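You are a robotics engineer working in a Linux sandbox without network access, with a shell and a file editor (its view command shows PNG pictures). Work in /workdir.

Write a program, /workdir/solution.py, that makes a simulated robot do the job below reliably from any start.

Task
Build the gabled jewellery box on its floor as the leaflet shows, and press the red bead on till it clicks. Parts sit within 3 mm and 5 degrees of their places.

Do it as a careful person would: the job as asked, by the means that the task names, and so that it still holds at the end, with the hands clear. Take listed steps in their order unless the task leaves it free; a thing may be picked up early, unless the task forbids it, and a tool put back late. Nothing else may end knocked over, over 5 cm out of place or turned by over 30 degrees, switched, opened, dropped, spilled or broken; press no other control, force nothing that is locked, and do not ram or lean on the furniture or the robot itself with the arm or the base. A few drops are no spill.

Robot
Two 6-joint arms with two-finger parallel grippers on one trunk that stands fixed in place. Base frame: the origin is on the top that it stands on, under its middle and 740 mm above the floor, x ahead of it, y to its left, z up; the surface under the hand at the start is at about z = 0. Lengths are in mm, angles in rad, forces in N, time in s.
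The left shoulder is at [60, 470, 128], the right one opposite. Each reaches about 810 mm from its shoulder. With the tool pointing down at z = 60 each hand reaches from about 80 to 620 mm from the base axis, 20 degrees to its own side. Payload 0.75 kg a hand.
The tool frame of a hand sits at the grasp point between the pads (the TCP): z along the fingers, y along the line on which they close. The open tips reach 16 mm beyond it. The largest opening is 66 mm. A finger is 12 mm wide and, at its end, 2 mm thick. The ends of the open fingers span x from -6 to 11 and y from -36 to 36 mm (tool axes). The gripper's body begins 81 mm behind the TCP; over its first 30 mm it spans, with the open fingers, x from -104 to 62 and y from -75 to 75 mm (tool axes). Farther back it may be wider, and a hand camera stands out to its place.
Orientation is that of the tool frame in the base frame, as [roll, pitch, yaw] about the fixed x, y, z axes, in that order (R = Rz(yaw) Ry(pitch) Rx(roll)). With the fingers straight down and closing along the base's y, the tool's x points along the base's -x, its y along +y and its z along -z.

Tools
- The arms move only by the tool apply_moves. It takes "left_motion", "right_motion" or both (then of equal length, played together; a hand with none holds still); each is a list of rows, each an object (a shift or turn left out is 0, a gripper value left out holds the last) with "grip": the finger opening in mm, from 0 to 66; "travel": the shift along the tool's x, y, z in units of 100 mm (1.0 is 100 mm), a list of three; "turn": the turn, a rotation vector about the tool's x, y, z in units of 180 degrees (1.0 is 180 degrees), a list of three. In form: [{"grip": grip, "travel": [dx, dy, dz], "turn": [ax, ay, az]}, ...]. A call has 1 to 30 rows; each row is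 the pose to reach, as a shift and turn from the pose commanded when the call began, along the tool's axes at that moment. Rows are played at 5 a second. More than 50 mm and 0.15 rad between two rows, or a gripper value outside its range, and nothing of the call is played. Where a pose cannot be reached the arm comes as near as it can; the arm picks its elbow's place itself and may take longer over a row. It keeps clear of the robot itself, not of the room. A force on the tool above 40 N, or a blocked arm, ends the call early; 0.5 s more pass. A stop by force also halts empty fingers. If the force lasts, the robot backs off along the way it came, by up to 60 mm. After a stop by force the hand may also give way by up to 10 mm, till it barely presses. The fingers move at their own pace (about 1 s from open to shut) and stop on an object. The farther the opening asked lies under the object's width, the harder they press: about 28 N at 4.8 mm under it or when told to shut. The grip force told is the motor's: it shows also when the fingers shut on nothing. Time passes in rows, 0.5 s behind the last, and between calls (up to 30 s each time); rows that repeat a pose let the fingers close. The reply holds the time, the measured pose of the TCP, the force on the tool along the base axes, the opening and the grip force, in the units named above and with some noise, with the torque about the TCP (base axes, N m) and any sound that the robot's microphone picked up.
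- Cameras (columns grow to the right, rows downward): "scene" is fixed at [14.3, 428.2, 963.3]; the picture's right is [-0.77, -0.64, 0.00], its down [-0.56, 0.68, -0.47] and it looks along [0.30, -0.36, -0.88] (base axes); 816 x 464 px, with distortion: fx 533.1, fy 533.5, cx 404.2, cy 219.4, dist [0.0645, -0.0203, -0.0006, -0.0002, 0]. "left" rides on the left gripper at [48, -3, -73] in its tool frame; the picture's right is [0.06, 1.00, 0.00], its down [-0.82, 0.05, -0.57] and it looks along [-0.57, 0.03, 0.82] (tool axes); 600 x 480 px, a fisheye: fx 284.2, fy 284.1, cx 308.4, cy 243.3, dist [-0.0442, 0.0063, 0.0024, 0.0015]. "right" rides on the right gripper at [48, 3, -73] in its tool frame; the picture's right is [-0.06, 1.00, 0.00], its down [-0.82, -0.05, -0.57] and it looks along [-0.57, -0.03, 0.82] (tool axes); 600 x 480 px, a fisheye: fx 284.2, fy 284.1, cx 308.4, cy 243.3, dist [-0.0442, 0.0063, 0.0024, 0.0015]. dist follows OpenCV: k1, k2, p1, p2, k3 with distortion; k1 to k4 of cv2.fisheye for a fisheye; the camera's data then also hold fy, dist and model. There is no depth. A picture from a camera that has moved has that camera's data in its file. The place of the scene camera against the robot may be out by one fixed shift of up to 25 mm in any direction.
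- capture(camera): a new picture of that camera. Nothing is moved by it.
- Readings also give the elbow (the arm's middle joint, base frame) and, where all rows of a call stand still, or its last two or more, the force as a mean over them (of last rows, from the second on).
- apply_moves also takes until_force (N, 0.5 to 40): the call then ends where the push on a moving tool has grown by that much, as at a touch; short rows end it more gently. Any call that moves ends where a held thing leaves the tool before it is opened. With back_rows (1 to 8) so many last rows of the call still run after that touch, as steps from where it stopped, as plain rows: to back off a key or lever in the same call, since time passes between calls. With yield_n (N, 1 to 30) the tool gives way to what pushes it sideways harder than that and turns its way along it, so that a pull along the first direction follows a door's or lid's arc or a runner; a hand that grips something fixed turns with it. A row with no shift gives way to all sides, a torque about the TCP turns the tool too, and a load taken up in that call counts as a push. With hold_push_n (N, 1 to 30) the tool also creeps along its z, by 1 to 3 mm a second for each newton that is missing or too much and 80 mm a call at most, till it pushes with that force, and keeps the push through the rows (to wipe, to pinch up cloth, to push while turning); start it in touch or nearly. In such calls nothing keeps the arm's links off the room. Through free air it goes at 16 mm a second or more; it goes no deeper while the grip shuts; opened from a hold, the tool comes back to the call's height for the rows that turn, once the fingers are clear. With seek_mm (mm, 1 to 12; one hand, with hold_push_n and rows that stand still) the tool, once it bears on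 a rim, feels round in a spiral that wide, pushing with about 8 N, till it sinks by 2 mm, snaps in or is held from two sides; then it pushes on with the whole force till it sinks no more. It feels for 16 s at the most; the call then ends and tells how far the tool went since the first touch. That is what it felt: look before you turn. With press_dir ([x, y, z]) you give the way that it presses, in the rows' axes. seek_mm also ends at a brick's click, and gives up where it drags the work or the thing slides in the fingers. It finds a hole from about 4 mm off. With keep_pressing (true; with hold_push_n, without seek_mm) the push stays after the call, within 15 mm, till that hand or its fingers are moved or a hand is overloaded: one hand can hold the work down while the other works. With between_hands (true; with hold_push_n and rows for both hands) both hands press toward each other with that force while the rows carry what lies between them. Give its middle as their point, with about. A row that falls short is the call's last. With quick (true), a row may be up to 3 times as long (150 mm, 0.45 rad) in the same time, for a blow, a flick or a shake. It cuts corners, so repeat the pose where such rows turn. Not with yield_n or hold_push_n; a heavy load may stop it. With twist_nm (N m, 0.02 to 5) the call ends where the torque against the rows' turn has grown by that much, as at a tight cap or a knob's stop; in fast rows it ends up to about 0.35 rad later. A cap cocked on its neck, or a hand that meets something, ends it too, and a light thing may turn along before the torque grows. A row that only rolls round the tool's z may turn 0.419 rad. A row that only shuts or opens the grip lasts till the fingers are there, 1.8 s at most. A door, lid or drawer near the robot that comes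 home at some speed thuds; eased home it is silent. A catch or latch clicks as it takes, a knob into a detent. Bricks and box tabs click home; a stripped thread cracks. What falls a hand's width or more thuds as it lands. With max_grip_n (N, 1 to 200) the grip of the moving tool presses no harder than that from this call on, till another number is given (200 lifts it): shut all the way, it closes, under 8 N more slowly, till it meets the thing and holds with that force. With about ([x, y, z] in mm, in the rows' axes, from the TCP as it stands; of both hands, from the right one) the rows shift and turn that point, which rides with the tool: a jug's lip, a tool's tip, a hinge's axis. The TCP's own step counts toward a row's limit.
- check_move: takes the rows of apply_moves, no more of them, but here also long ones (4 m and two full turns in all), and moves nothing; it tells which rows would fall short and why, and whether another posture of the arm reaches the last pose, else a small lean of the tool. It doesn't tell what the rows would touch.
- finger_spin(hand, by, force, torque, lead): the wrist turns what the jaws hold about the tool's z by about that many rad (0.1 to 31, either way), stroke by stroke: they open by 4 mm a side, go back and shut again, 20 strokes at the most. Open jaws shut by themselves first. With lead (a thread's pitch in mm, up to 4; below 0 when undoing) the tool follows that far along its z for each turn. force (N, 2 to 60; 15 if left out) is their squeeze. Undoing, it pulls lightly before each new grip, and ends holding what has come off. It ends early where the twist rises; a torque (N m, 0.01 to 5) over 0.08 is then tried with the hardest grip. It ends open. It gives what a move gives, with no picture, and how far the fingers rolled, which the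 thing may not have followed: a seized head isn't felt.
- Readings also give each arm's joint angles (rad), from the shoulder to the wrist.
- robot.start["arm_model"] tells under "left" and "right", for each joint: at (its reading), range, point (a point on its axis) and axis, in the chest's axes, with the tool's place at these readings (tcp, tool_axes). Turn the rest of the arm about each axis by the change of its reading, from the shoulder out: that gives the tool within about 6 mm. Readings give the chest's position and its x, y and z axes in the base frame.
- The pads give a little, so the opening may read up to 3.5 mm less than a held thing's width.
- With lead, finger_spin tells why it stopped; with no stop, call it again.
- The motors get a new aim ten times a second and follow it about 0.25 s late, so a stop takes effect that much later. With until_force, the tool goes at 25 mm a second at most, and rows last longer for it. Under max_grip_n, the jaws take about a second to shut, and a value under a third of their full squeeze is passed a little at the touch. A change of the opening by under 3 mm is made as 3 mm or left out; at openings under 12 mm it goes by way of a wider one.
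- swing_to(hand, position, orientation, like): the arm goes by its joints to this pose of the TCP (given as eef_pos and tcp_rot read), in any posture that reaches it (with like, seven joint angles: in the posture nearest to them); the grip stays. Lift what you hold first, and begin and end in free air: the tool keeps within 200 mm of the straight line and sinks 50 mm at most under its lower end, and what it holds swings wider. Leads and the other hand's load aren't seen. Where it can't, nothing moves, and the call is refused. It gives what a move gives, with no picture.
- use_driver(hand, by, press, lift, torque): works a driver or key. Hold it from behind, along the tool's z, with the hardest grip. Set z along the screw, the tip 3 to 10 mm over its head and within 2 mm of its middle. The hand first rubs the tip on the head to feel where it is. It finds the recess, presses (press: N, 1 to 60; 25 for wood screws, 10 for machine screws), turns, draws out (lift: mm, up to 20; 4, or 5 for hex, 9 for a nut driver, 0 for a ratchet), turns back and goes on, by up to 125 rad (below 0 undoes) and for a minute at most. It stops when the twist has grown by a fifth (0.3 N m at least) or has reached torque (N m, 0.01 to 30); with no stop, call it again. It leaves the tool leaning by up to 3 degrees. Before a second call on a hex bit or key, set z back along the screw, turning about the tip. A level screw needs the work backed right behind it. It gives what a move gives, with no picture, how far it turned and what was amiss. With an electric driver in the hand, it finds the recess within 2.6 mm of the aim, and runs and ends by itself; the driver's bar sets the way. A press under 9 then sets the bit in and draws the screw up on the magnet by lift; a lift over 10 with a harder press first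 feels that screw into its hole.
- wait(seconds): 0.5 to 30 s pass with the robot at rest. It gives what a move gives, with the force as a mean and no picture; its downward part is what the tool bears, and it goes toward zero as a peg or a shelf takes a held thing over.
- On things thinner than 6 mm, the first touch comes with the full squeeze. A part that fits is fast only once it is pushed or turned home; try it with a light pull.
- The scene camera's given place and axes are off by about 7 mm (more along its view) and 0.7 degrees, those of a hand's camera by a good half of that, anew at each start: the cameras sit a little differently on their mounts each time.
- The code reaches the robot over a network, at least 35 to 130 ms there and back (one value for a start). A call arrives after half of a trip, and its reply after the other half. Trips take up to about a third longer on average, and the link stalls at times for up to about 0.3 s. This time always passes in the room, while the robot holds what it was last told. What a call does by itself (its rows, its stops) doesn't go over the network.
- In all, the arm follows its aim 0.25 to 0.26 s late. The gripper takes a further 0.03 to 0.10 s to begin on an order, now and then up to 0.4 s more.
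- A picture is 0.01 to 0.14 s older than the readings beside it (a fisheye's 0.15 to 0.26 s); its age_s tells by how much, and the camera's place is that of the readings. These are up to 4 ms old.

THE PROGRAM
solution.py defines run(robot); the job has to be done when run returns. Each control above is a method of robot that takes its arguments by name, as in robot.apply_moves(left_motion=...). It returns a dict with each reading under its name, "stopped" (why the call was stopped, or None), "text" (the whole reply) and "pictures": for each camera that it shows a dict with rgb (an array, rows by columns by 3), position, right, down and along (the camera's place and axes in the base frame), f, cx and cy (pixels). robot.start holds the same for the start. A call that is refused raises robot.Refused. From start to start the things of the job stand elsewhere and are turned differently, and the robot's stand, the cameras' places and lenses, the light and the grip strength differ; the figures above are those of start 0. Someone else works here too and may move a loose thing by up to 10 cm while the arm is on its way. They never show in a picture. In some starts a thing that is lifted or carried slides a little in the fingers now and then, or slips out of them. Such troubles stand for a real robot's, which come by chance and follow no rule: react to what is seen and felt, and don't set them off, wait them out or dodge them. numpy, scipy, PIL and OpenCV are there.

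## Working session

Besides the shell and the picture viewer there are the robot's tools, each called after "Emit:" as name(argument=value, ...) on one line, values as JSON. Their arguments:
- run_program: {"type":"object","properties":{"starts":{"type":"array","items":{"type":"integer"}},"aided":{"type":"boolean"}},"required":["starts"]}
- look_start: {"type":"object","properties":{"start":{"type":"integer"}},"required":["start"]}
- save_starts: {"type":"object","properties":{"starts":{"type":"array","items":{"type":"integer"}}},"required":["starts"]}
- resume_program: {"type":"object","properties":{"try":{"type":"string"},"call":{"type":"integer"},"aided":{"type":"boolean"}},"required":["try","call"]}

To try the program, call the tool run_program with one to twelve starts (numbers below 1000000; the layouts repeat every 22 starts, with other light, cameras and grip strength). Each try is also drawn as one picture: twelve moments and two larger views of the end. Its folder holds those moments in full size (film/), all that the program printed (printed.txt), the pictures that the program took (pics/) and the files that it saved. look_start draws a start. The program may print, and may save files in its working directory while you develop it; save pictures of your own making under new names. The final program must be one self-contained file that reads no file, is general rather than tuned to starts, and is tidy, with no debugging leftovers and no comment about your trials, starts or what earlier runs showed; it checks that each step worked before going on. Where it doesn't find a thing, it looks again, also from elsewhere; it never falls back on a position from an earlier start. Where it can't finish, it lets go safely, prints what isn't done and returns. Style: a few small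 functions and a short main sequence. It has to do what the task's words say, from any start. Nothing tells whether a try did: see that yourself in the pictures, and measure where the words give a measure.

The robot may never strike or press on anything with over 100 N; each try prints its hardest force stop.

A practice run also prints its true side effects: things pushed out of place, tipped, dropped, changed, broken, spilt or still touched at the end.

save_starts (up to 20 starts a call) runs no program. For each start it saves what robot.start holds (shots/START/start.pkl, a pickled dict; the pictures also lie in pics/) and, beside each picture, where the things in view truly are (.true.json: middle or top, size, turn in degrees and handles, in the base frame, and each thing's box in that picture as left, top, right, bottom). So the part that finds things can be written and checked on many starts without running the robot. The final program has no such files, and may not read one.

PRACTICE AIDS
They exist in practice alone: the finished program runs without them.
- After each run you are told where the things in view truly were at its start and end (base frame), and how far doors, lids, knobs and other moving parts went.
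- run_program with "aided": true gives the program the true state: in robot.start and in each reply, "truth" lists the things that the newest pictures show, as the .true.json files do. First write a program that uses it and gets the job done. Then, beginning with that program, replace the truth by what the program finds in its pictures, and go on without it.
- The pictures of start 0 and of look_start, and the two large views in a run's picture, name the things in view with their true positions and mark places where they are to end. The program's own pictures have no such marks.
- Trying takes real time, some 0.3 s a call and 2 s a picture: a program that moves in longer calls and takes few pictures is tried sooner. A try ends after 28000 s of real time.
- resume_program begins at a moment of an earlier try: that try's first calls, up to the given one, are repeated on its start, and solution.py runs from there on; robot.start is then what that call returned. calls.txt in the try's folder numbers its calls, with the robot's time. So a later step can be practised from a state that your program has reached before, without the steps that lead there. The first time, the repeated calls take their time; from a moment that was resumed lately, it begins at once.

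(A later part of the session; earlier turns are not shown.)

```bash
cd /workdir && cat src/40_arm.py src/50_plan.py
```

```text
# ---------------------------------------------------------------- the arms

UPPER_ARM, FOREARM, HAND, BEND = 305.85, 300., 199.7, 0.196
LOWEST = np.array([-2.9, -1.7, 0.1, -2.9, 0.05, -2.9])
HIGHEST = np.array([2.9, 1.17, 3.0, 2.9, 2.1, 2.9])
STIFFNESS = 1000. * np.array([82, 250, 250, 58, 105, 12])
RUN_UP = np.array([(-2, 4, 20), (-5, 11, 28), (-5, 11, 28), (-3, 6, 20), (-1, 1.5, 13), (0, 0, 8), (0, 0, 7), (0, 0, 7),
                   (0, 0, 3.5), (0, 0, 0)])
SLEEVE = lathe(*[(38, z) for z in range(-30, 340, 20)], sides=10)
CALIBRATION_SPREAD = np.array([80, 80, 6, 0.03, 0.03, 0.2] + [0.05] * 6 + [4, 4, 4, 0.008, 0.008, 0.008])


def chain(q):
    """Elbow, wrist and tool pose, seen from the shoulder."""
    angle = np.moveaxis(np.degrees(q), -1, 0)
    waist = turn(Z, angle[0])
    forearm = waist @ turn(Y, angle[1] + angle[2])
    R = forearm @ turn(Z, angle[3]) @ turn(Y, angle[4]) @ turn(Z, angle[5])
    elbow = (waist @ turn(Y, angle[1] + np.degrees(BEND)))[..., 2] * UPPER_ARM
    wrist = elbow + forearm[..., 2] * FOREARM
    return elbow, wrist, pose(R, wrist + R[..., 2] * HAND)


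def solve_chain(T):
    """Joint angles for tool poses seen from the shoulder."""
    wrist = T[..., :3, 3] - HAND * T[..., :3, 2]
    span = norm(wrist, axis=-1)
    fold = np.arccos(np.clip((span ** 2 - UPPER_ARM ** 2 - FOREARM ** 2) / (2 * UPPER_ARM * FOREARM), -1, 1))
    lean = np.arccos(wrist[..., 2] / span) - np.arctan2(FOREARM * np.sin(fold), UPPER_ARM + FOREARM * np.cos(fold))
    waist = np.arctan2(wrist[..., 1], wrist[..., 0])
    W = np.swapaxes(turn(Z, np.degrees(waist)) @ turn(Y, np.degrees(lean + fold)), -1, -2) @ T[..., :3, :3]
    return np.stack([waist, lean - BEND, fold + BEND, np.arctan2(W[..., 1, 2], W[..., 0, 2]),
                     np.arccos(np.clip(W[..., 2, 2], -1, 1)), np.arctan2(W[..., 2, 1], -W[..., 2, 0])], -1)


def sag_and_friction(q):
    """How far the motors' aim has to lie beyond q for the arm's weight, and to make a joint move."""
    elbow, wrist, tool = chain(q)
    load = norm((elbow + wrist + 0.5 * tool[:3, 3])[:2]) / 1000
    return np.radians([(0, -1.4 * load, -0.6, 0, -0.1, 0), (0.3, 0.15 + 0.7 * load, 0.5, 0.2, 0.2, 0.2)])


def droop(q, heading):
    sag, friction = sag_and_friction(q)
    return sag + friction * heading


class Trouble(Exception):
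    """A part of the work did not go as planned."""


class Arm:
    """One arm. Its readings differ from the truth by a calibration that it learns from its own pictures."""

    def __init__(self, robot, side):
        self.robot, self.side, self.sign = robot, side, 1 if side == 'left' else -1
        self.shoulder = pose(p=(60, 470 * self.sign, 128))
        self.mirror = np.array([-self.sign, 1, 1, -self.sign, 1, -self.sign])
        self.heading, self.clicked = np.zeros(6), False
        self.read(robot.start)
        self.aim = self.q
        self.mount = inv(self.shoulder @ chain(self.q)[2]) @ picture_pose(robot.start['pictures'][side])
        self.errors, self.sightings = np.zeros(18), []
        self.load = self.grasp = None

    def read(self, reply):
        R = Rotation.from_euler('xyz', reply[self.side + '_tcp_rot']).as_matrix()
        self.q = solve_chain(inv(self.shoulder) @ pose(R, reply[self.side + '_eef_pos']))
        self.gap, self.force = reply[self.side + '_finger_gap'], np.array(reply[self.side + '_wrist_force'])
        self.clicked |= any(sound in reply.get('text', '') for sound in ('click', 'snap'))
        return reply

    def moved(self, reply, aim):
        """Takes note of a motion's reply; a call that is cut short leaves the aim where the tool is."""
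        self.read(reply)
        self.aim = aim
        if reply['stopped'] or 'out of reach' in reply['text']:
            self.aim, self.heading = self.q, np.zeros(6)
            raise Trouble(reply['stopped'] or f'the {self.side} arm fell short')
        return reply

    def root(self, errors=None):
        return pose(p=(-350, 70, 0)) @ self.shoulder @ twist((self.errors if errors is None else errors)[:6])

    def tool(self, q=None, errors=None):
        errors = self.errors if errors is None else errors
        return self.root(errors) @ chain((self.q if q is None else q) + errors[6:12])[2]

    def camera(self, q=None, errors=None):
        errors = self.errors if errors is None else errors
        return self.tool(q, errors) @ self.mount @ twist(errors[12:])

    def joints(self, T):
        return solve_chain(inv(self.root()) @ T) - self.errors[6:12]

    def learn(self, view):
        """Refits the calibration with the camera's pose that a view has given."""
        variance = inv(view.information + np.diag([1e-3] * 3 + [10] * 3)) + np.diag([0.15] * 3 + [3e-6] * 3)
        self.sightings.append((view.q, inv(view.T), np.linalg.cholesky(inv(variance)).T))
        q, seen, weights = (np.array(column) for column in zip(*self.sightings))

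        def misfit(errors):
            miss = np.einsum('nij,nj->ni', weights, untwist(seen @ self.camera(q, errors)))
            miss /= (1 + (miss * miss).sum(1, keepdims=True) / 20) ** 0.25
            return np.r_[miss.ravel(), errors / CALIBRATION_SPREAD]
        self.errors = least_squares(misfit, self.errors, x_scale=CALIBRATION_SPREAD, max_nfev=8).x

    def strain(self, q):
        """0 for an easy posture, growing toward full stretch, the joints' ends and a straight wrist; inf beyond."""
        span = (UPPER_ARM + FOREARM) * np.cos((q[..., 2] + min(self.errors[8], 0) - BEND) / 2)
        room = np.minimum(q - LOWEST, HIGHEST - q).min(-1)
        shares = np.stack([(span - 540) / 58, 1 - room / 0.25, (0.65 - q[..., 4]) / 0.4])
        return np.where(shares.max(0) < 1, (np.maximum(shares, 0) ** 2).sum(0), np.inf)

    def postures(self, T, rise=0):
        """The joint angles for tool poses, and the strain of moving between them and poses higher by rise."""
        q, raised = self.joints(T), self.joints(shifted(T, rise * Z))
        return q, np.where(np.abs(raised - q).max(-1) < 1, np.maximum(self.strain(q), self.strain(raised)), np.inf)

    def swing(self, q):
        """Goes straight through joint space to q, in halves where the whole way is refused."""
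        heading = np.clip(self.heading + (q - self.q) / 0.01, -1, 1)
        aim = q + droop(q, heading)
        T = self.shoulder @ chain(aim)[2]
        try:
            reply = self.robot.swing_to(hand=self.side, position=T[:3, 3].tolist(),
                                        orientation=Rotation.from_matrix(T[:3, :3]).as_euler('xyz').tolist(),
                                        like=np.insert(aim * self.mirror, 2, 0).tolist())
        except self.robot.Refused as refusal:
            if np.abs(q - self.q).max() < 0.3:
                raise Trouble(f'the {self.side} arm cannot swing on: {refusal}') from None
            self.swing((self.q + q) / 2)
            return self.swing(q)
        self.heading = heading
        self.moved(reply, aim)

    def play(self, aims):
        """Leads the motors' aim through these joint angles, in rows that are short enough."""
        path = [self.aim]
        for aim in aims:
            distance, angle = gap_between(chain(path[-1])[2], chain(aim)[2])
            self.heading = np.clip(self.heading + (aim - path[-1]) / sag_and_friction(aim)[1], -1, 1)
            path += list(np.linspace(path[-1], aim, int(max(distance / 35, angle / 6)) + 2)[1:])
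        for k in range(1, len(path), 30):
            steps = untwist(inv(chain(self.aim)[2]) @ chain(np.array(path[k:k + 30]))[2])
            rows = [{'travel': (x[:3] / 100).tolist(), 'turn': (x[3:] / np.pi).tolist()} for x in steps]
            self.moved(self.robot.apply_moves(**{self.side + '_motion': rows}), path[k:k + 30][-1])

    def slide(self, T):
        """Goes along a straight line to T, allowing for sag and friction."""
        start, last, heading = self.tool(), self.q, self.heading
        distance, angle = gap_between(start, T)
        count = int(min(max(distance / 15, angle / 4) + 1, 30))
        bias, aims = self.aim - last - droop(last, heading), []
        for q in self.joints(between(start, T, np.arange(1, count + 1) / count)):
            heading = np.clip(heading + (q - last) / 0.003, -1, 1)
            aims.append(q + droop(q, heading) + bias)
            last = q
        self.play(aims)

    def aim_for(self, T):
        """The motors' aim for a pose nearby, if sag and friction stay as they are."""
        return self.aim + self.joints(T) - self.q

    def aim_along(self, way):
        """The motors' aim that shifts the tool, and does not turn it."""
        shift = chain(self.joints(shifted(self.tool(), way)))[2] - chain(self.q)[2]
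        return solve_chain(shifted(chain(self.aim)[2], shift[..., :3, 3]))

    def outward(self):
        return unit((self.tool() - self.root())[:3, 3] * [1, 1, 0])

    def around(self, aim, offsets):
        """Aims at offsets from an aim, which are given outward from the shoulder, across, and up."""
        T = chain(aim)[2]
        out = unit(T[:3, 3] * [1, 1, 0])
        return solve_chain(shifted(T, offsets @ np.array([out, np.cross(Z, out), Z])))

    def come_down(self, aim):
        """Backs off, up and aside, and comes in to an aim, so that the joints' friction acts alike each time."""
        self.play([self.aim_along(12 * Z), *self.around(aim, RUN_UP)])

    def sink(self, way):
        self.play(self.aim_along(np.outer((0.3, 0.6, 0.85, 1), way)))

    def stir(self, way, radius):
        """Goes round in a spiral about an aim that is shifted by way; a part that has caught on a rim slips in."""
        radii, angles = radius * np.r_[np.linspace(0.4, 1, 9), np.linspace(1, 0, 17)], np.arange(26) * np.pi / 3
        self.play(self.around(self.aim_along(way), np.c_[radii * np.sin(angles), radii * np.cos(angles), 0 * radii]))

    def bear(self, force):
        """Lets the blocked tool bear straight down with this force."""
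        slopes = (chain(self.q + 1e-5 * np.eye(6))[2] - chain(self.q)[2])[:, :3, 3] / 1e-5
        change = slopes @ ((self.force - force * Z) * [0.5, 0.5, 1]) / STIFFNESS
        self.play(self.aim + np.outer((0.25, 0.5, 0.75, 1), change))
        self.rest()
        sag, friction = sag_and_friction(self.q)
        self.heading = np.clip((self.aim - self.q - sag) / friction, -1, 1)

    def grip(self, opening):
        self.read(self.robot.apply_moves(**{self.side + '_motion': [{'grip': float(opening)}]}))

    def rest(self, seconds=0.5):
        self.heading = 0.85 * self.heading
        return self.read(self.robot.wait(seconds=seconds))

    def look(self, other, spread=(1, 0.004)):
        picture = self.robot.capture(camera=self.side)['pictures'][self.side]
        view = View(picture, self.camera(), spread, self.hand() + other.hand())
        view.q, view.arm = self.q, self
        return view

    def hand(self):
        return hand_parts(self.tool(), self.gap)

    def forearm(self, q):
        """Points on a sleeve round the forearm."""
        elbow, wrist, _ = chain(q + self.errors[6:12])
        axis = unit(wrist - elbow)
        side = unit(np.cross(axis, Z))
        return apply(self.root() @ pose(np.c_[side, np.cross(axis, side), axis], elbow), SLEEVE)
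# ---------------------------------------------------------------- keeping clear

TRUNK = lathe(*[(50, z) for z in range(0, 700, 15)])
PEDESTAL = lathe(*[(110, z) for z in (0, 25)], *[(75, z) for z in range(40, 190, 15)], sides=32)


@functools.cache
def hand_points(gap):
    """Points on a hand, the denser the nearer to the fingertips."""
    points = np.vstack([part.points() for part in hand_parts(pose(), gap)])
    return np.vstack([thinned(points, 13), points[points[:, 2] > -25]])


class Room:
    """All that one arm has to keep clear of: the parts, the trunk, and the other arm in some postures."""

    def __init__(self, arm, parts, other=None, postures=()):
        robot = [apply(arm.root() @ inv(arm.shoulder), TRUNK)]
        for q in postures:
            robot += [other.forearm(q), apply(other.tool(q), hand_points(round(other.gap)))]
        self.arm, self.robot = arm, cKDTree(np.vstack(robot))
        self.own_base = cKDTree(apply(shifted(arm.root(), -128 * Z), PEDESTAL))
        self.things = cKDTree(np.vstack([part.points() for part in parts]), balanced_tree=False)

    def clearance(self, points, most=26):
        """Distance from points to the table and the things, or to a margin round the robot."""
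        near = [tree.query(points, distance_upper_bound=most + margin)[0].min() - margin
                for tree, margin in ((self.things, 0), (self.robot, 25), (self.own_base, 10))]
        return min(*near, points[:, 2].min(), most)

    def clearance_at(self, q, load):
        """The clearance of the forearm and of load, which are points that ride with the tool."""
        return min(self.clearance(apply(self.arm.tool(q), load)), self.clearance(self.arm.forearm(q)))

    def passable(self, a, b, load, least):
        """Whether the swing from a to b stays clear; toward its ends it may come as near as they are."""
        count = int(np.abs(b - a).max() / 0.04) + 2
        qs = np.linspace(a, b, count)
        way = norm(np.diff(self.arm.tool(qs)[:, :3, 3], axis=0), axis=1).cumsum()
        first, last = (self.clearance_at(q, load) for q in (a, b))
        need = np.minimum(least, np.minimum(first + 0.15 * way, last + 0.15 * (way[-1] - way)) - 2)
        return all(self.clearance_at(qs[k + 1], load) > need[k] for k in RANDOM.permutation(count - 2))

    def route(self, goal, load):
        """Postures to swing through in order to get to goal, or None."""
        start, back = self.arm.q, np.eye(6)[1]
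        routes = [[goal]]
        for rise in (0.12, 0.25, 0.4, 0.6):
            a, b = start - rise * back, goal - rise * back
            routes += [[b, goal], [a, goal], [a, b, goal]]
        routes += [[start - 0.25 * back, (start + goal) / 2 + RANDOM.standard_normal(6) * 0.4 - 0.5 * back,
                    goal - 0.25 * back, goal] for _ in range(20)]
        for least in (25, 12):
            for route in routes:
                within = all(((LOWEST < q) & (q < HIGHEST)).all() for q in route[:-1])
                if within and all(self.passable(a, b, load, least) for a, b in zip([start] + route, route)):
                    return route
        return None


# ---------------------------------------------------------------- choosing grasps

PAD = np.array([2., 0., 9.])
AROUND = [turn(Z, degrees) @ X for degrees in range(0, 180, 30)]
PINCHES = {'post': [((0, 0, z), axis, 16) for z in (52, 64) for axis in (X, Y)],
           'long wall': [((0, 0, 60), X, 5)], 'short wall': [((0, 0, 60), X, 5)], 'insert': [((0, 0, 42), X, 7)],
           'frame': [((0, 0, 19), X, 16)], 'gable': [((0, 0, 28), X, 5)], 'panel': [((3, 0, 16), Y, 22)],
           'beam': [((0, 0, 10.5), X, 17)] + [((0, 0, 20), axis, 5) for axis in AROUND],
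           'bead': [((0, 0, 9), axis, 16) for axis in AROUND]}
LIFT, SLACK = 45., 12


@functools.cache
def grasps(kind):
    """Poses of the tool, in a part's frame, in which the pads pinch it and the hand clears it; and their widths."""
    found = []
    for (point, axis, width), s in itertools.product(PINCHES[kind], SIGNS):
        upright = np.c_[np.cross(s * axis, -Z), s * axis, -Z]
        found += [(T, width) for T in pose(upright @ turn(Y, np.arange(-120, 121, 5)), point) @ pose(p=-PAD)
                  if SHAPES[kind].depth(apply(T, hand_points(width + 3))).max() < -1]
    return [np.array(column) for column in zip(*found)]


def awkwardness(T):
    """Grows as the hand's camera comes to lie above the fingers, where they hide what is under them."""
    return 2 * np.maximum(T[..., 2, 0], 0) + 0.5 * np.maximum(T[..., 2, 2] + 0.6, 0)


class Plan:
    """How one arm takes a part and where it puts it; the grasp is the tool's pose in the part's frame."""

    def __init__(self, arm, part, grasp, width, goal, cost):
        self.arm, self.part, self.grasp, self.width, self.goal, self.cost = arm, part, grasp, width, goal, cost
        self.final = True


def tightness(room, T, q, rise, width):
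    """Grows as the open hand comes near to something on its way down to T; inf if it is too near."""
    hand = hand_points(width + SLACK)
    tips, rest = hand[hand[:, 2] > -5], hand[hand[:, 2] <= -5]
    near = min(room.clearance(apply(T, rest), 14), room.clearance(apply(T, tips), 10) + 4)
    if near > 4.5:
        above = np.vstack([apply(shifted(T, height * Z), hand) for height in (12, 30, rise)])
        near = min(near, room.clearance(above, 14), room.clearance(room.arm.forearm(q)) - 10)
    return (max(14 - near, 0) / 8) ** 2 if near > 4.5 else np.inf


def direct_plan(rooms, part, goals, rise):
    """The easiest plan that takes a part to one of some equivalent goals in one grasp, or None."""
    (held, widths), best, least = grasps(part.kind), None, np.inf
    starts, ends = part.T @ held, goals[:, None] @ held
    for room in rooms:
        (q_start, taking), (q_end, putting) = room.arm.postures(starts, LIFT), room.arm.postures(ends, rise)
        costs = taking + 0.1 * awkwardness(starts) + putting + awkwardness(ends) + 6 * (widths < widths.max())
        at_start = functools.cache(lambda k: tightness(room, starts[k], q_start[k], LIFT, widths[k]))
        for g, k in zip(*np.unravel_index(np.argsort(costs, None)[:300], costs.shape)):
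            if costs[g, k] + 0.1 < least and costs[g, k] + at_start(k) + 0.1 < least:
                cost = costs[g, k] + at_start(k) + tightness(room, ends[g, k], q_end[g, k], rise, widths[k])
                if cost < least:
                    best, least = Plan(room.arm, part, held[k], widths[k], goals[g], cost), cost
    return best


def resting_places(part, room):
    """Poses in which a part would stand flat and free, on the board or on the table before it."""
    spots = np.mgrid[-230:101:25, -250:301:25].reshape(2, -1).T
    places = np.array([at(x, y, 0, degrees) for x, y in spots for degrees in range(0, 360, 30)])
    levels = ground(apply(places, block(*zip(part.shape.low - 5, part.shape.high + 5))))
    places[:, 2, 3] = levels[:, 0] - part.shape.low[2]
    places = places[(np.ptp(levels, axis=1) == 0) & (levels[:, 0] <= BOARD_TOP)]
    near = room.things.query(apply(shifted(places, 12 * Z), thinned(part.shape.points, 14)), distance_upper_bound=11.5)
    return places[np.isinf(near[0]).all(1)]


def plan_by_way_of_table(rooms, part, goals, rise):
    """A plan that puts a part down where an arm can take it anew for its goal, or None."""
    held, places = grasps(part.kind)[0], resting_places(part, rooms[0])
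    held = held[::len(held) // 40 + 1]
    ends = goals[:, None] @ held
    first, second = np.full((2, len(places)), np.inf)
    for arm in (room.arm for room in rooms):
        there = arm.postures(places[:, None] @ held, LIFT)[1] + 0.5 * awkwardness(places[:, None] @ held)
        first = np.minimum(first, (there + arm.postures(part.T @ held, LIFT)[1]).min(1))
        second = np.minimum(second, (there + (arm.postures(ends, rise)[1] + awkwardness(ends)).min(0)).min(1))
    found = []
    for k in np.argsort(first + second)[:60]:
        plan = first[k] + second[k] < np.inf and direct_plan(rooms, part, places[k][None], LIFT)
        onward = plan and direct_plan(rooms, new_part(part.kind, places[k]), goals, rise)
        if onward:
            plan.cost, plan.final = plan.cost + onward.cost, False
            found.append(plan)
        if len(found) > 3:
            break
    return min(found, key=lambda plan: plan.cost, default=None)


# ---------------------------------------------------------------- choosing viewpoints

def viewpoints(arm, room, target, points, parts, others):
    """Postures, best first, from which an arm's camera sees points near a target, across the views from others."""
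    azimuth, tilt, away = (a.ravel() for a in np.meshgrid(range(-180, 180, 10), range(5, 85, 10), (80, 120, 170, 240)))
    T = pose(pointing(azimuth, tilt), target) @ pose(p=-away[:, None] * Z)
    q, strain = arm.postures(T)
    eyes = (T @ arm.mount)[:, :3, 3]
    sight = unit(target - eyes)
    costs = 0.3 * strain + norm(target - eyes, axis=1) / 130 + 2 * (sight[:, 2] + 0.5) ** 2
    costs += sum(1.5 * (sight @ unit(target - eye)) ** 2 for eye in others)
    found = []
    for k in np.argsort(costs)[:np.isfinite(costs).sum()]:
        if len(found) < 25 and room.clearance_at(q[k], hand_points(66)) > 25:
            hidden = trace(parts, eyes[k], unit(points - eyes[k]))[0] < norm(points - eyes[k], axis=1) - 2
            found.append((costs[k] + 3 * hidden.mean(), k))
    return [q[k] for _, k in sorted(found)]
```

```bash
cd /workdir && cat src/30_vision.py; cat dev/hook.py; cat dev/lg; cat dev/see.py; cat dev/st.py; cat dev/mock.py
```

```text
# ---------------------------------------------------------------- pictures

def features(rgb):
    """Two hues and a damped brightness, on a log scale."""
    r, g, b = np.moveaxis(np.log(np.asarray(rgb, np.float32) + 10), -1, 0)
    return np.stack([r - b, 2 * g - r - b, 0.1 * (r + g + b)], -1)


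def picture_pose(picture):
    axes = np.array([picture['right'], picture['down'], picture['along']]).T
    return pose(Rotation.from_matrix(axes).as_matrix(), picture['position'])


class View:
    """A fisheye picture, the camera's pose with its spread (mm, rad), and the hands that are in the way."""

    def __init__(self, picture, T, spread, hands):
        self.rgb = picture['rgb'].astype(np.float32)
        self.focus = np.array([picture['f'], picture['fy']])
        self.centre = np.array([picture['cx'], picture['cy']])
        self.lens = np.r_[picture['dist'][::-1], 1]
        self.T, self.expected, self.spread, self.hands = T, T, np.repeat(spread, 3), hands
        self.size = np.array(self.rgb.shape[1::-1])

    def project(self, points):
        """Pixels of points in the camera's frame."""
        r = norm(points[..., :2], axis=-1, keepdims=True) + 1e-9
        angle = np.arctan2(r, points[..., 2:])
        return self.centre + self.focus * points[..., :2] / r * angle * np.polyval(self.lens, np.minimum(angle ** 2, 2))

    def rays(self, pixels):
        """Directions in the world of the rays through pixels."""
        flat = (pixels - self.centre) / self.focus
        angle = r = norm(flat, axis=-1, keepdims=True) + 1e-9
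        for _ in range(5):
            angle = r / np.polyval(self.lens, angle ** 2)
        return np.concatenate([flat / r * np.sin(angle), np.cos(angle)], -1) @ self.T[:3, :3].T

    def pixels(self, points):
        return self.project((points - self.T[:3, 3]) @ self.T[:3, :3])

    def shows(self, pixels):
        inside = ((pixels > 5) & (pixels < self.size - 6)).all(-1)
        return inside & (norm(pixels - self.size / 2, axis=-1) < 288)

    def trace(self, parts, pixels):
        return trace(parts + self.hands, self.T[:3, 3], self.rays(pixels))


def trace(parts, origin, rays):
    """Distance, material and normal of what rays meet; the table if no part."""
    distance = origin[2] / np.maximum(-rays[:, 2], 0.02)
    kind, normal = np.zeros(len(rays), int), np.tile(Z, (len(rays), 1))
    for part in parts:
        R = part.T[:3, :3]
        reach, face = part.shape.cast((origin - part.T[:3, 3]) @ R, rays @ R)
        hit = reach < distance
        distance[hit], kind[hit] = reach[hit], part.shape.kinds[face[hit]]
        normal[hit] = part.shape.planes[face[hit], :3] @ R.T
    return distance, kind, normal


def surface(parts, spots):
    """Height and material of what lies uppermost at some spots."""
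    above = 1e5 * Z
    distance, kind, _ = trace(parts, above, unit(spots * [1, 1, 0] - above))
    return above[2] + distance * unit(spots * [1, 1, 0] - above)[:, 2], kind


# ---------------------------------------------------------------- fitting edges

def outline_points(view, part, spacing):
    """Points along a part's silhouette and creases, in its frame, with their edges' directions."""
    shape, eye = part.shape, (inv(part.T) @ view.T)[:3, 3]
    front = shape.planes[:, :3] @ eye + shape.planes[:, 3] > 0
    one, other = shape.edges[:, 2], shape.edges[:, 3]
    sharp = (shape.planes[one, :3] * shape.planes[other, :3]).sum(1) < 0.8
    edges = shape.edges[(front[one] ^ front[other]) | (front[one] & front[other] & sharp)]
    a, b = shape.corners[edges[:, 0]], shape.corners[edges[:, 1]]
    angle = norm(unit(a - eye) - unit(b - eye), axis=1)
    counts = np.clip(np.round(angle * view.focus[0] / spacing), 1, 60).astype(int)
    edge = np.repeat(np.arange(len(edges)), counts)
    share = (np.arange(len(edge)) - (np.cumsum(counts) - counts)[edge] + 0.5) / counts[edge]
    return a[edge] + share[:, None] * (b - a)[edge], unit(b - a)[edge]


def expected_edges(view, parts, used, free):
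    """Where the model foretells a visible step in colour, and the colours on its two sides."""
    found = [outline_points(view, part, 3 if part in free else 6) for part in used]
    owner = np.repeat(np.arange(len(used)), [len(points) for points, _ in found])
    local = np.vstack([points for points, _ in found])
    world = np.vstack([apply(part.T, points) for part, (points, _) in zip(used, found)])
    along = np.vstack([ways @ part.T[:3, :3].T for part, (_, ways) in zip(used, found)])
    pixel = view.pixels(world)
    seen = view.shows(pixel)
    owner, local, world, along, pixel = owner[seen], local[seen], world[seen], along[seen], pixel[seen]
    across = unit(view.pixels(world + 0.05 * along) - pixel)[:, ::-1] * [-1, 1]
    distance, kind, normal = view.trace(parts, np.vstack([pixel + k * across for k in (-0.05, 0.05, -2, 2)]))
    colour = features(shade(kind, normal)).reshape(4, -1, 3)
    good = np.abs(distance.reshape(4, -1)[:2].min(0) - norm(world - view.T[:3, 3], axis=1)) < 1
    good &= norm(colour[1] - colour[0], axis=1) > 0.12
    good &= (np.abs(colour[:2] - colour[2:]).sum(2) < 0.07).all(0)
    good &= kind.reshape(4, -1).max(0) < np.where(owner < len(used) - len(free), KIND['paper'], KIND['ignored'])
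    edges = dict(owner=owner, local=local, pixel=pixel, across=across, before=colour[0], after=colour[1])
    return {name: values[good] for name, values in edges.items()}


def find_edges(view, edges, reach):
    """Searches across each foretold edge for its step in colour; adds the pixel found and a weight."""
    half, across = 6, edges['across']
    offsets = np.arange(-reach - 3, reach + 3.01, 0.5)
    profile = 0
    for k in (-2, 0, 2):
        where = (edges['pixel'] + k * across[:, ::-1] * [1, -1])[:, None] + offsets[:, None] * across[:, None]
        profile = profile + cv2.remap(view.rgb, where.astype(np.float32), None, cv2.INTER_LINEAR) / 3
    total = np.concatenate([0 * profile[:, :1], np.cumsum(profile, 1)], 1)
    c = np.arange(half, len(offsets) - half)
    before = (total[:, c - 1] - total[:, c - half]) / (half - 1)
    after = (total[:, c + half + 1] - total[:, c + 2]) / (half - 1)
    seen_before, seen_after = features(before), features(after)
    step = (edges['after'] - edges['before'])[:, None]
    strength = ((seen_after - seen_before) * step).sum(2) / (step * step).sum(2)
    miss = (seen_before - edges['before'][:, None]) ** 2 + (seen_after - edges['after'][:, None]) ** 2
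    score = np.clip(strength, 0, 1.5) * np.exp(-miss @ [4, 4, 2] - 0.3 * (offsets[c] / reach) ** 2)
    rows, best = np.arange(len(score)), score.argmax(1)
    slope = ((profile[:, 2:] - profile[:, :-2]) * (after - before)[rows, best][:, None]).sum(2)
    place = offsets[c][best]
    for _ in range(3):
        weight = np.maximum(slope, 0) ** 2 * np.exp(-0.3 * (offsets[1:-1] - place[:, None]) ** 2) + 1e-9
        place = weight @ offsets[1:-1] / weight.sum(1)
    edges['found'] = edges['pixel'] + place[:, None] * across
    edges['weight'] = np.clip((score[rows, best] - 0.1) / 0.3, 0, 1)


def edge_errors(view, edges, used, frames):
    """Pixel errors of the edges, and their slopes against the camera's pose and each free part's."""
    poses = np.array([part.T for part in used])[edges['owner']]
    world = np.einsum('nij,nj->ni', poses[:, :3, :3], edges['local']) + poses[:, :3, 3]
    seen = apply(inv(view.T), world)
    pixel = view.project(seen)
    pull = np.stack([((view.project(seen + 0.01 * e) - pixel) * edges['across']).sum(1) * 100 for e in (X, Y, Z)], 1)
    slopes = [-np.c_[pull, np.cross(seen, pull)]]
    for part, frame in frames.items():
        own = pull @ view.T[:3, :3].T @ frame[:3, :3] * (edges['owner'] == used.index(part))[:, None]
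        slopes.append(np.c_[own, np.cross(apply(inv(frame), world), own)])
    return ((pixel - edges['found']) * edges['across']).sum(1), np.hstack(slopes)


def fit(views, parts, free=None, reaches=(8, 5, 3), trusted=None):
    """Fits the cameras' poses, and those of the free parts, to the edges in the views.

    free maps a part to a frame and its spread along and about that frame's axes. Gives, for each free part,
    the share of its edges that were found where the fit puts them.
    """
    free = free or {}
    used = [part for part in (trusted or parts) if part not in free] + list(free)
    starts = {part: inv(frame) @ part.T for part, (frame, _) in free.items()}
    prior = np.concatenate([view.spread for view in views] + [spread for _, spread in free.values()]) ** -2.
    x = np.zeros((len(views) + len(free), 6))
    x[:len(views)] = [untwist(inv(view.expected) @ view.T) for view in views]
    frames = {part: frame for part, (frame, _) in free.items()}
    for reach in reaches:
        for view in views:
            view.edges = expected_edges(view, parts, used, free)
            if len(view.edges['owner']):
                find_edges(view, view.edges, reach)
        for k in range(6):
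            normal, pull = np.diag(prior), prior * x.ravel()
            for i, view in enumerate(views):
                view.information, view.edges['good'] = np.zeros((6, 6)), np.zeros(0, bool)
                if len(view.edges['owner']):
                    error, slopes = edge_errors(view, view.edges, used, frames)
                    weight = 0.5 * view.edges['weight'] / (1 + (error / max(0.8, reach / 2 * 0.75 ** k)) ** 2) ** 2
                    own = np.r_[6 * i:6 * i + 6, 6 * len(views):x.size]
                    normal[np.ix_(own, own)] += (slopes.T * weight) @ slopes
                    pull[own] += slopes.T @ (weight * error)
                    still = weight * (view.edges['owner'] < len(used) - len(free))
                    view.information = (slopes[:, :6].T * still) @ slopes[:, :6]
                    view.edges['good'] = (np.abs(error) < 1.2) & (view.edges['weight'] > 0.25)
            x -= np.linalg.solve(normal, pull).reshape(-1, 6)
            for view, row in zip(views, x):
                view.T = view.expected @ twist(row)
            for part, row in zip(free, x[len(views):]):
                frames[part] = free[part][0] @ twist(row)
                part.T = frames[part] @ starts[part]
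    for view in views:
        view.match = view.edges['good'].sum() / (len(view.edges['good']) + 20)
    owner, good = (np.concatenate([view.edges[name] for view in views]) for name in ('owner', 'good'))
    return [good[owner == used.index(part)].sum() / ((owner == used.index(part)).sum() + 5) for part in free]


def locate_camera(view, parts, tries):
    """Fits a camera whose pose is known only roughly, from ever farther guesses till the edges agree."""
    guess, best = view.T, (0, view.T)
    for k in range(tries):
        x = RANDOM.standard_normal(6) * [25, 15, 5, 0.03, 0.03, 0.03] * min(k, 1 + k / 15)
        view.T = pose(spin(x[3:]) @ guess[:3, :3], guess[:3, 3] + x[:3])
        fit([view], parts, reaches=(30, 20, 12, 8, 5))
        best = max(best, (view.match, view.T), key=lambda tried: tried[0])
        if view.match > 0.62:
            break
    view.T = best[1]
    fit([view], parts, reaches=(5, 3))


# ---------------------------------------------------------------- searching by colour

def likeness(seen, expected):
    miss = (seen - expected) / np.float32([0.24, 0.16, 0.17])
    return np.log(np.exp(-0.5 * (miss * miss).sum(-1)) + 0.03)


class Evidence:
    """How much better a supposed surface explains the views' pixels than the known parts do."""

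    STEP = 2

    def __init__(self, views, parts):
        self.views, self.parts, self.maps = views, list(parts), []
        for view in views:
            small = cv2.resize(view.rgb, None, fx=1 / self.STEP, fy=1 / self.STEP, interpolation=cv2.INTER_AREA)
            pixels = (np.indices(small.shape[:2]).reshape(2, -1)[::-1].T + 0.5) * self.STEP - 0.5
            distance, kind, normal = view.trace(parts, pixels)
            seen = features(small).reshape(-1, 3)
            known = np.where(kind >= KIND['paper'], np.nan, likeness(seen, features(shade(kind, normal))))
            self.maps.append((seen, view.rays(pixels), distance, known))

    def covered(self, part):
        """For each view: its maps, the pixels that a part would cover, and the part's distance and likeness there."""
        for view, (seen, rays, distance, known) in zip(self.views, self.maps):
            reach, kind, normal = trace([part], view.T[:3, 3], rays)
            hit = reach < distance
            yield distance, known, hit, reach[hit], likeness(seen[hit], features(shade(kind[hit], normal[hit])))

    def gain(self, part):
        return sum(np.nansum(fitting - known[hit]) for _, known, hit, _, fitting in self.covered(part))

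    def add(self, part):
        self.parts.append(part)
        for distance, known, hit, reach, fitting in self.covered(part):
            distance[hit], known[hit] = reach, fitting

    def weigh(self, points, kinds, normals):
        """The gain for each of some surface points, as a mean over the views that would show it."""
        total, weight, expected = 0, 0.3, features(shade(kinds, normals))
        for view, (seen, _, distance, known) in zip(self.views, self.maps):
            pixel, back = view.pixels(points), view.T[:3, 3] - points
            cell = np.clip(pixel + 0.5, 0, view.size - 1).astype(int) // self.STEP @ [1, view.size[0] // self.STEP]
            reach, gain = norm(back, axis=-1), likeness(seen[cell], expected) - known[cell]
            size = np.maximum((back * normals).sum(-1), 0) / reach * np.minimum(250 / reach, 1)
            size = size * (view.shows(pixel) & (reach < distance[cell] + 6) & np.isfinite(gain))
            total, weight = total + np.nan_to_num(gain) * size, weight + size
        return total / weight

    def score(self, shape, poses, count):
        some = np.linspace(0, len(shape.points) - 1, count).astype(int)
        faces = shape.faces[some]
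        normals = shape.planes[faces, :3] @ np.swapaxes(poses[:, :3, :3], 1, 2)
        return self.weigh(apply(poses, shape.points[some]), shape.kinds[faces], normals).mean(1)

    def climb(self, shape, frame, T, spread, rounds=8, tries=100):
        """The best pose near T by a random search that narrows; the spread is along and about a frame's axes."""
        best, spread, own = np.zeros(6), np.array(spread, float), inv(frame) @ T
        for _ in range(rounds):
            x = best + spread * RANDOM.standard_normal((tries, 6))
            x[0] = best
            top = x[np.argsort(-self.score(shape, frame @ twist(x) @ own, 200))[:tries // 10]]
            best, spread = top[0], 0.5 * spread + 0.5 * top.std(0)
        return frame @ twist(best) @ own

    def spots(self, shape, spots, count=260):
        """Those of some places on the table that show a shape's main material, thinned out evenly."""
        height, kind = surface(self.parts, spots)
        spots = (spots + np.outer(height, Z))[(height < 30) & (kind != KIND['felt']) & (kind != KIND['pale'])]
        main = np.bincount(shape.kinds[shape.faces]).argmax()
< truncated lines 276-312 >
...:]


def plausibility(part, parts):
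    """1 for a part that stands upright on something; less if it is overturned, 0 if it is buried or floats."""
    points = part.points()
    buried, gap = (ground(points) - points[:, 2]).max(), (points[:, 2] - surface(parts, points)[0]).min()
    return np.clip((5 - buried) / 2.5, 0, 1) * np.clip((8 - gap) / 4, 0, 1) * (1 if part.T[2, 2] > 0.9 else 0.97)


def search(kind, evidence, spots):
    """Looks for a loose part of this kind; gives the best find and its share of matching edges."""
    shape = SHAPES[kind]
    spread = np.array((5, 5, 1, 0.002, 0.002, 0.3) if kind == 'bead' else (6, 6, 4, 0.12, 0.12, 0.12))

    def refined(T):
        part = new_part(kind, T)
        quality, = fit(best_views(evidence.views, part, evidence.parts), evidence.parts + [part],
                       {part: (own_frame(part), spread)}, (8, 5, 3))
        return evidence.gain(part) * plausibility(part, evidence.parts), quality, part

    def best_near(poses, *finds):
        finds += tuple(refined(evidence.climb(shape, own_frame(new_part(kind, T)), T, 1.3 * spread)) for T in poses)
        return max(finds, key=lambda find: find[0] * min(find[1], 0.7))

    find = best_near(evidence.guesses(shape, attitudes(kind), spots))
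    gain, quality, part = best_near([find[2].T] * 2, find)
    if kind in TWINS:
        twin = new_part(kind, part.T @ TWINS[kind])
        if evidence.gain(twin) * plausibility(twin, evidence.parts) > gain:
            gain, quality, part = refined(twin.T)
    return part, quality if gain > 0 else 0


# ================================================================ development hooks
import pickle, time, os, sys, traceback
np.set_printoptions(precision=2, suppress=True, linewidth=220)
DEV = dict(n=0, t=0, k=0, log=[])
LOG = open('log.txt', 'w')
def say(*a):
    print('%4d %5.0f' % (DEV['n'], DEV['t']), *a, file=LOG, flush=True)
def fmt(x, d=1): return '[' + ' '.join('%.*f' % (d, v) for v in x) + ']'
def dpose(A, B):
    """B against A in world axes"""
    return fmt(B[:3, 3] - A[:3, 3]) + fmt(np.degrees(Rotation.from_matrix(B[:3, :3] @ A[:3, :3].T).as_rotvec()))
class Spy:
    def __init__(s, robot): s._r = robot; s.start = robot.start; s.Refused = robot.Refused
    def __getattr__(s, name):
        f = getattr(s._r, name)
        def call(**kw):
            try: r = f(**kw)
            except Exception as e:
                say('REFUSED', name, e); raise
            DEV['n'] += 1; DEV['t'] = r.get('t', DEV['t'])
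            extra = [l for l in r['text'].split('\n') if not any(l.startswith(p) for p in ('t:', 'left_', 'right_', 'chest'))]
            if name != 'capture' and (r['stopped'] or any(w in l for l in extra for w in ('reach', 'sound', 'heard', 'click', 'thud', 'left the', 'short', 'touch', 'slid', 'push'))): say('   >>', name, r['stopped'], ' | '.join(extra)[:400])
            if r.get('truth'): DEV['truth'] = r['truth']
            return r
        return call
def wrap(cls, name, after=None, before=None):
    f = getattr(cls, name)
    def g(*a, **k):
        b = before(*a, **k) if before else None
        r = f(*a, **k)
        if after: after(r, b, *a, **k)
        return r
    setattr(cls, name, g)
def keep(tag, views, parts):
    DEV['k'] += 1
    rec = dict(tag=tag, n=DEV['n'], parts=[(p.kind, p.T) for p in parts], views=[dict(rgb=cv2.imencode('.png', v.rgb.astype(np.uint8))[1], focus=v.focus, centre=v.centre, lens=v.lens, T=v.T, expected=v.expected, spread=v.spread, size=v.size, side=v.arm.side, q=v.q,
          hands=[(h.shape is PALM, h.T) for h in v.hands], edges={k: v.edges[k] for k in ('found', 'good', 'owner') if k in v.edges} if hasattr(v, 'edges') else {}) for v in views])
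    return rec
_locate = Workshop.locate
def locate(self, part, views, frame, spread, supports={}):
    T0 = part.T; before = [(p.kind, p.T) for p in self.parts]; q = -1
    try:
        q = _locate(self, part, views, frame, spread, supports); return q
    finally:
        rec = keep('locate', views, self.parts); rec.update(part=self.parts.index(part), before=before, frame=frame, spread=spread, supports=[self.parts.index(p) for p in supports], props=list(supports.values()), fixed=[self.parts.index(p) for p in self.fixed])
        pickle.dump(rec, open('v%03d.pkl' % DEV['k'], 'wb'))
        step = DEV.get('step'); G = step.goals[gap_between(part.T, step.goals)[1].argmin()] if step else part.T
        near = norm((G - part.T)[:2, 3]) < 40
        say('  v%03d %s q%.2f' % (DEV['k'], part.kind, q), 'd%.1f/%.1f' % gap_between(T0, part.T), ('OFF ' + fmt((apply(part.T, step.foot) - apply(step.offset() @ G, step.foot)).mean(0) - step.depth * Z) + dpose(G, part.T).split(']')[1] + ']') if near else '', ' '.join('%.2f/%.1f' % (v.match, gap_between(v.expected, v.T)[0]) for v in views))
Workshop.locate = locate
def _slid(r, b, arm, T, *a, **k): say('    slide', arm.side[0], 'miss', dpose(T, arm.tool()), 'F', fmt(arm.force, 0), 'gap %.1f' % arm.gap)
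def _shifted(r, b, arm, way, *a, **k): say('    shift', arm.side[0], fmt(way), 'miss', dpose(shifted(b, way), arm.tool()), 'F', fmt(arm.force, 0))
wrap(Arm, 'slide', _slid); wrap(Arm, 'stir', lambda r, b, arm, d, rad: say('    stir', fmt(d), 'F', fmt(arm.force, 0))); wrap(Arm, 'sink', lambda r, b, arm, d: say('    sink', fmt(d), 'F', fmt(arm.force, 0)))
wrap(Arm, 'grip', lambda r, b, arm, o: say('    grip', arm.side[0], o, 'gap %.1f' % arm.gap, 'moved', dpose(b, arm.tool())), lambda arm, o: arm.tool())
def _describe(T):
    z = T[:3, 2]; return 'az%.0f t%.0f' % (np.degrees(np.arctan2(z[1], z[0])), np.degrees(np.arccos(min(1, -z[2]))))
wrap(Workshop, 'take', None, lambda self, p: say('TAKE', p.part.kind, p.arm.side, fmt(p.part.T[:3, 3], 0), _describe(p.part.T @ p.grasp), '->', fmt(p.goal[:3, 3], 0), _describe(p.goal @ p.grasp), 'cost %.2f' % p.cost, 'cpu %.0f' % time.process_time()))
wrap(Workshop, 'watch', lambda r, b, self, arm, *a: say('  watch', fmt(self.other(arm).camera()[:3, 3], 0), _describe(self.other(arm).tool())))
def _found(r, b, self, views):
    pickle.dump(keep('survey', views, self.parts), open('survey%03d.pkl' % DEV['k'], 'wb'))
    say('found', DEV['k'], ' '.join('%s%s%s' % (p.kind, fmt(p.middle(), 0), fmt(p.T[:3, 2])) for p in self.parts if p not in b), 'missing', self.missing(), 'cpu %.0f' % time.process_time())
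wrap(Arm, 'bear', lambda r, b, arm, f: say('    bear', f, 'F', fmt(arm.force, 0), 'moved', dpose(b, arm.tool()), 'gap %.1f' % arm.gap, arm.clicked), lambda arm, f: arm.tool())
_search = search
def search(kind, evidence, spots):
    part, q = _search(kind, evidence, spots)
    if len(evidence.views) < 5:
        pickle.dump(dict(keep('inspect', evidence.views, evidence.parts + [part]), part=len(evidence.parts)), open('v%03d.pkl' % DEV['k'], 'wb'))
        say('  v%03d INSPECT' % DEV['k'], kind, 'q%.2f' % q, fmt(part.middle()), fmt(part.T[:3, 2], 2), 'gain %.0f/%.0f' % (evidence.gain(part), evidence.gain(new_part(kind, part.T @ TWINS[kind])) if kind in TWINS else 0), 'cpu %.0f' % time.process_time())
    return part, q
wrap(Workshop, 'find_missing', _found, lambda self, views: list(self.parts))
def _stop(t):
    if STOP and not 'left the tool' in str(t): raise RuntimeError(t)
wrap(Workshop, 'recover', None, lambda self, t: (say('TROUBLE', repr(t)[:200], fmt(self.arms[0].tool()[:3, 3], 0), fmt(self.arms[1].tool()[:3, 3], 0)), print(DEV['n'], DEV['step'].kind, repr(t)[:70]), _stop(t)))
MOVES = []
wrap(Arm, 'moved', lambda r, b, arm, reply, aim: MOVES.append((arm.side, aim, arm.q, arm.force, reply[arm.side + '_ft_torque'], arm.heading)))
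def snapshot(shop, steps, k):
    ix = lambda p: None if p is None else shop.parts.index(p)
    pickle.dump(dict(n=DEV['n'], k=k, parts=[(p.kind, p.T) for p in shop.parts], fixed=[ix(p) for p in shop.fixed], steps=[ix(s.part) for s in steps], seats=[s.seat for s in steps],
                     arms=[{a: v for a, v in arm.__dict__.items() if a != 'robot'} for arm in shop.arms]), open('state%02d.pkl' % k, 'wb'))
    pickle.dump(MOVES, open('moves.pkl', 'wb')); say('STEP', k, steps[k].kind if k < len(steps) else 'end')
def restore(robot, path):
    s = pickle.load(open(path, 'rb')); shop = Workshop.__new__(Workshop); shop.arms = []
    for d in s['arms']:
        arm = Arm.__new__(Arm); arm.__dict__.update(d); arm.robot = robot; arm.mirror = np.array([-arm.sign, 1, 1, -arm.sign, 1, -arm.sign]); shop.arms.append(arm)
    shop.parts = [new_part(*p) for p in s['parts']]; shop.fixed = [shop.parts[i] for i in s['fixed']]
    shop.unsure = [p for p in shop.parts if p not in shop.fixed and p.kind in ('insert', 'panel', 'beam', 'bead')]; shop.in_hand = None
    for arm in shop.arms: arm.clicked = False
    steps = instructions()
    for step, i in zip(steps, s['steps']): step.part = None if i is None else shop.parts[i]
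    for k, step in enumerate(steps): step.seat = s['seats'][k] if 'seats' in s else step.part and step.part.T
    DEV['n'] = s['n']
    return shop, steps, s['k']
def run(robot):
    robot = Spy(robot); first = 0
    try:
        if RESUME: shop, steps, first = restore(robot, RESUME)
        else:
            shop, steps = Workshop(robot), instructions()
            views = shop.calibrate(); say('calibrated', ['%.2f' % v.match for v in views], 'cpu %.0f' % time.process_time())
            shop.find_missing(views)
        for k in range(first, LAST):
            snapshot(shop, steps, k); DEV['step'] = steps[k]
            shop.install(steps[k])
        snapshot(shop, steps, LAST)
        print('done', DEV['n'], DEV['t'])
    except Exception as e:
        say(' <- '.join('%s:%d' % (f.name, f.lineno) for f in traceback.extract_tb(e.__traceback__)[::-1]), repr(e)); print('FAILED', DEV['n'], repr(e))
#!/bin/bash
# lg RUN [from-step [to-step]]: compact log
f=$(ls -d /workdir/runs/$1* | head -1)/log.txt
awk -v a=${2:-0} -v b=${3:-99} '/ STEP /{k=$4} k>=a && k<=b' $f | grep -v -E "${SKIP:-grip|watch|slide}" | sed -E 's/^ *([0-9]+) +[0-9]+ +/\1 /; s/ (long |short )?[a-z]+ q/ q/; s/OFF //' | cut -c1-${W:-150}
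from draw import *
import os
def load(path):
    rec=pickle.load(open(path,'rb')); parts=[new_part(*p) for p in rec['parts']]; views=[]
    for d in rec['views']:
        v=View.__new__(View); v.__dict__.update(d); v.rgb=cv2.imdecode(d['rgb'],1).astype(np.float32); v.hands=[Part('robot',PALM if h else FINGER,T) for h,T in d['hands']]; views.append(v)
    return rec,parts,views
def folder(r): return r if os.path.isdir(r) else sorted(glob.glob(f'/workdir/runs/{r}*'))[0]
if __name__=='__main__':
    o=dict(a.split('=') for a in sys.argv[2:] if '=' in a); ims=[]; R=float(o.get('r',110)); S=float(o.get('s',2))
    for n in [a for a in sys.argv[2:] if '=' not in a]:
        rec,parts,views=load(folder(sys.argv[1])+'/v%03d.pkl'%int(n)); p=parts[rec['part']]
        for k,v in enumerate(views):
            if 'v' in o and k!=int(o['v']): continue
            c=v.pixels(apply(p.T,np.array([[0,0,float(o['z'])]])) if 'z' in o else p.middle()[None])[0]
            raw='raw' in o
            ims.append(overlay(v,[] if raw else parts,scale=S,hits='hits' in o,hands='hands' in o,crop=(c,R) if R else None,label=f'{n} {v.side}',gamma=float(o.get('g',0.7))))
    sheet(ims,int(o.get('c',2)))
from see import *
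def state(run,k):
    s = pickle.load(open(folder(run)+'/state%02d.pkl'%k, 'rb')); shop = Workshop.__new__(Workshop); shop.arms = []
    for d in s['arms']:
        arm = Arm.__new__(Arm); arm.__dict__.update(d); shop.arms.append(arm)
    shop.parts = [new_part(*p) for p in s['parts']]; shop.fixed = [shop.parts[i] for i in s['fixed']]
    steps = instructions()
    for j,(step, i) in enumerate(zip(steps, s['steps'])):
        step.part = None if i is None else shop.parts[i]; step.seat = s['seats'][j] if 'seats' in s else step.part and step.part.T
    return shop,steps
def describe(T):
    z=T[:3,2]; return 'az%.0f t%.0f %s'%(np.degrees(np.arctan2(z[1],z[0])),np.degrees(np.arccos(min(1,-z[2]))),'^' if T[2,0]>0.05 else 'v')
"""kinematic mock with rendering: python3 mock.py START"""
import os, sys, pickle, importlib.util
sys.path.insert(0,'/workdir/dev'); os.makedirs('/tmp/mock',exist_ok=True); os.chdir('/tmp/mock')
from t_plan import *
class Mock:
    class Refused(Exception): pass
    def __init__(s, n):
        s.start=pickle.load(open(f'/workdir/shots/{n}/start.pkl','rb')); s.parts,arms,ox=world(n); s.t=0
        s.arms={a.side:a for a in arms}
        for a in arms: a.read(s.start); a.errors[6:12]=np.random.randn(6)*0.02; a.aim=a.q; a.gap=66
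    def reply(s):
        r=dict(t=s.t,stopped=None,text='',pictures={})
        for k,a in s.arms.items():
            T=a.shoulder@chain(a.q)[2]; r[k+'_eef_pos']=T[:3,3]; r[k+'_tcp_rot']=Rotation.from_matrix(T[:3,:3]).as_euler('xyz'); r[k+'_finger_gap']=a.gap; r[k+'_wrist_force']=[0,0,0]
            r[k+'_joint angles']=np.insert(a.q*np.array([-a.sign,1,1,-a.sign,1,-a.sign]),2,0)
            if a.load: a.load.T=a.tool()@inv(a.grasp)
        return r
    def to(s,a,aim):
        a.heading=np.clip(a.heading+(aim-a.aim)/0.01,-1,1); a.aim=aim; a.q=aim-droop(aim,a.heading)
    def wait(s,seconds): s.t+=seconds; return s.reply()
    def swing_to(s,hand,position,orientation,like):
        a=s.arms[hand]; s.t+=2; s.to(a,solve_chain(inv(a.shoulder)@pose(Rotation.from_euler('xyz',orientation).as_matrix(),position))); return s.reply()
    def apply_moves(s,**kw):
        for k,a in s.arms.items():
            T0=chain(a.aim)[2]; last=np.zeros(6)
            for row in kw.get(k+'_motion',[]):
                x=np.r_[np.array(row.get('travel',[0,0,0]))*100,np.array(row.get('turn',[0,0,0]))*np.pi]
                assert norm((x-last)[:3])<50 and norm((x-last)[3:])<0.15, 'row too long'
                last=x; s.to(a,solve_chain(T0@twist(x))); s.t+=0.2
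                if 'grip' in row:
                    a.gap=row['grip']; a.load=None
                    if a.gap<1:
                        line=apply(a.tool(),PAD+[0,0,3]+np.arange(-20,20,.25)[:,None]*Y)
                        for p in s.parts[2:]:
                            w=np.any([p.shape.depth(apply(inv(p.T),line+e*a.tool()[:3,0]+f*a.tool()[:3,2]))>0 for e in(-5,0,5) for f in (0,-5)],0).nonzero()[0]
                            if len(w): a.gap=np.ptp(w)*.25-2; a.load=p; a.grasp=inv(p.T)@a.tool()
        return s.reply()
    def capture(s,camera):
        a=s.arms[camera]; pic=dict(s.start['pictures'][camera]); v=View(pic,a.camera(),(1,1),[h for b in s.arms.values() for h in b.hand()])
        px=np.indices((480,600)).reshape(2,-1)[::-1].T.astype(float); d,k,n=v.trace(s.parts,px)
        pic['rgb']=cv2.GaussianBlur(shade(k,n).reshape(480,600,3),(0,0),0.8).astype(np.uint8)
        return dict(t=s.t,stopped=None,text='',pictures={camera:pic})
spec=importlib.util.spec_from_file_location('solution','/workdir/solution.py'); m=importlib.util.module_from_spec(spec); sys.modules['solution']=m; spec.loader.exec_module(m)
if len(sys.argv)>2: m.LAST=int(sys.argv[2])
m.run(Mock(int(sys.argv[1])))
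```

```bash
cd /workdir && sed -n 268,318p src/30_vision.py; W=130 dev/lg 030_start1/ 9 9 | head -70
```

```text
            best, spread = top[0], 0.5 * spread + 0.5 * top.std(0)
        return frame @ twist(best) @ own

    def spots(self, shape, spots, count=260):
        """Those of some places on the table that show a shape's main material, thinned out evenly."""
        height, kind = surface(self.parts, spots)
        spots = (spots + np.outer(height, Z))[(height < 30) & (kind != KIND['felt']) & (kind != KIND['pale'])]
        main = np.bincount(shape.kinds[shape.faces]).argmax()
        gain = self.weigh(spots + 7 * Z, main, Z)
        spots, spacing = spots[gain >= min(0.5, np.sort(gain)[-10])], 6
        while len(thinned(spots, spacing)) > count:
            spacing *= 1.1
        return thinned(spots, spacing)

    def guesses(self, shape, attitudes, spots):
        """The likeliest poses of a shape that lies at one of some spots in one of some attitudes."""
        spots, centred, found = self.spots(shape, spots), pose(p=-(shape.low + shape.high) / 2), []
        for attitude, count in zip(attitudes, (3, 2, 2, 2)):
            lying = pose(turn(Z, np.arange(0, 360, 15)) @ attitude) @ centred
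            poses = (pose(p=spots - apply(lying[0], shape.corners)[:, 2].min() * Z)[:, None] @ lying).reshape(-1, 4, 4)
            scores = self.score(shape, poses, 40)
            for _ in range(count):
                best = poses[scores.argmax()]
                found.append(best)
                away, turned = gap_between(best @ inv(centred), poses @ inv(centred))
                scores[(away < 20) & (turned < 50)] = -np.inf
        return found


TABLE = np.mgrid[-340:200:6, -480:480:6, 0:1].reshape(3, -1).T.astype(float)
NEARBY = np.mgrid[-18:19:3, -18:19:3, 0:1].reshape(3, -1).T.astype(float)


def own_frame(part):
    return pose(p=part.middle())


def best_views(views, part, parts, count=5):
    """The views that show most of a part."""
    points = part.points()[::len(part.shape.points) // 60]

    def worth(view):
        pixel, reach = view.pixels(points), norm(points - view.T[:3, 3], axis=1)
        return ((view.shows(pixel) & (view.trace(parts, pixel)[0] > reach - 8)) / reach).sum()
    return sorted(views, key=worth)[-count:]


def plausibility(part, parts):
    """1 for a part that stands upright on something; less if it is overturned, 0 if it is buried or floats."""
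    points = part.points()
    buried, gap = (ground(points) - points[:, 2]).max(), (points[:, 2] - surface(parts, points)[0]).min()awk: fatal: cannot open file `/workdir/runs/030_start1/calls.txt/log.txt' for reading: Not a directory
```

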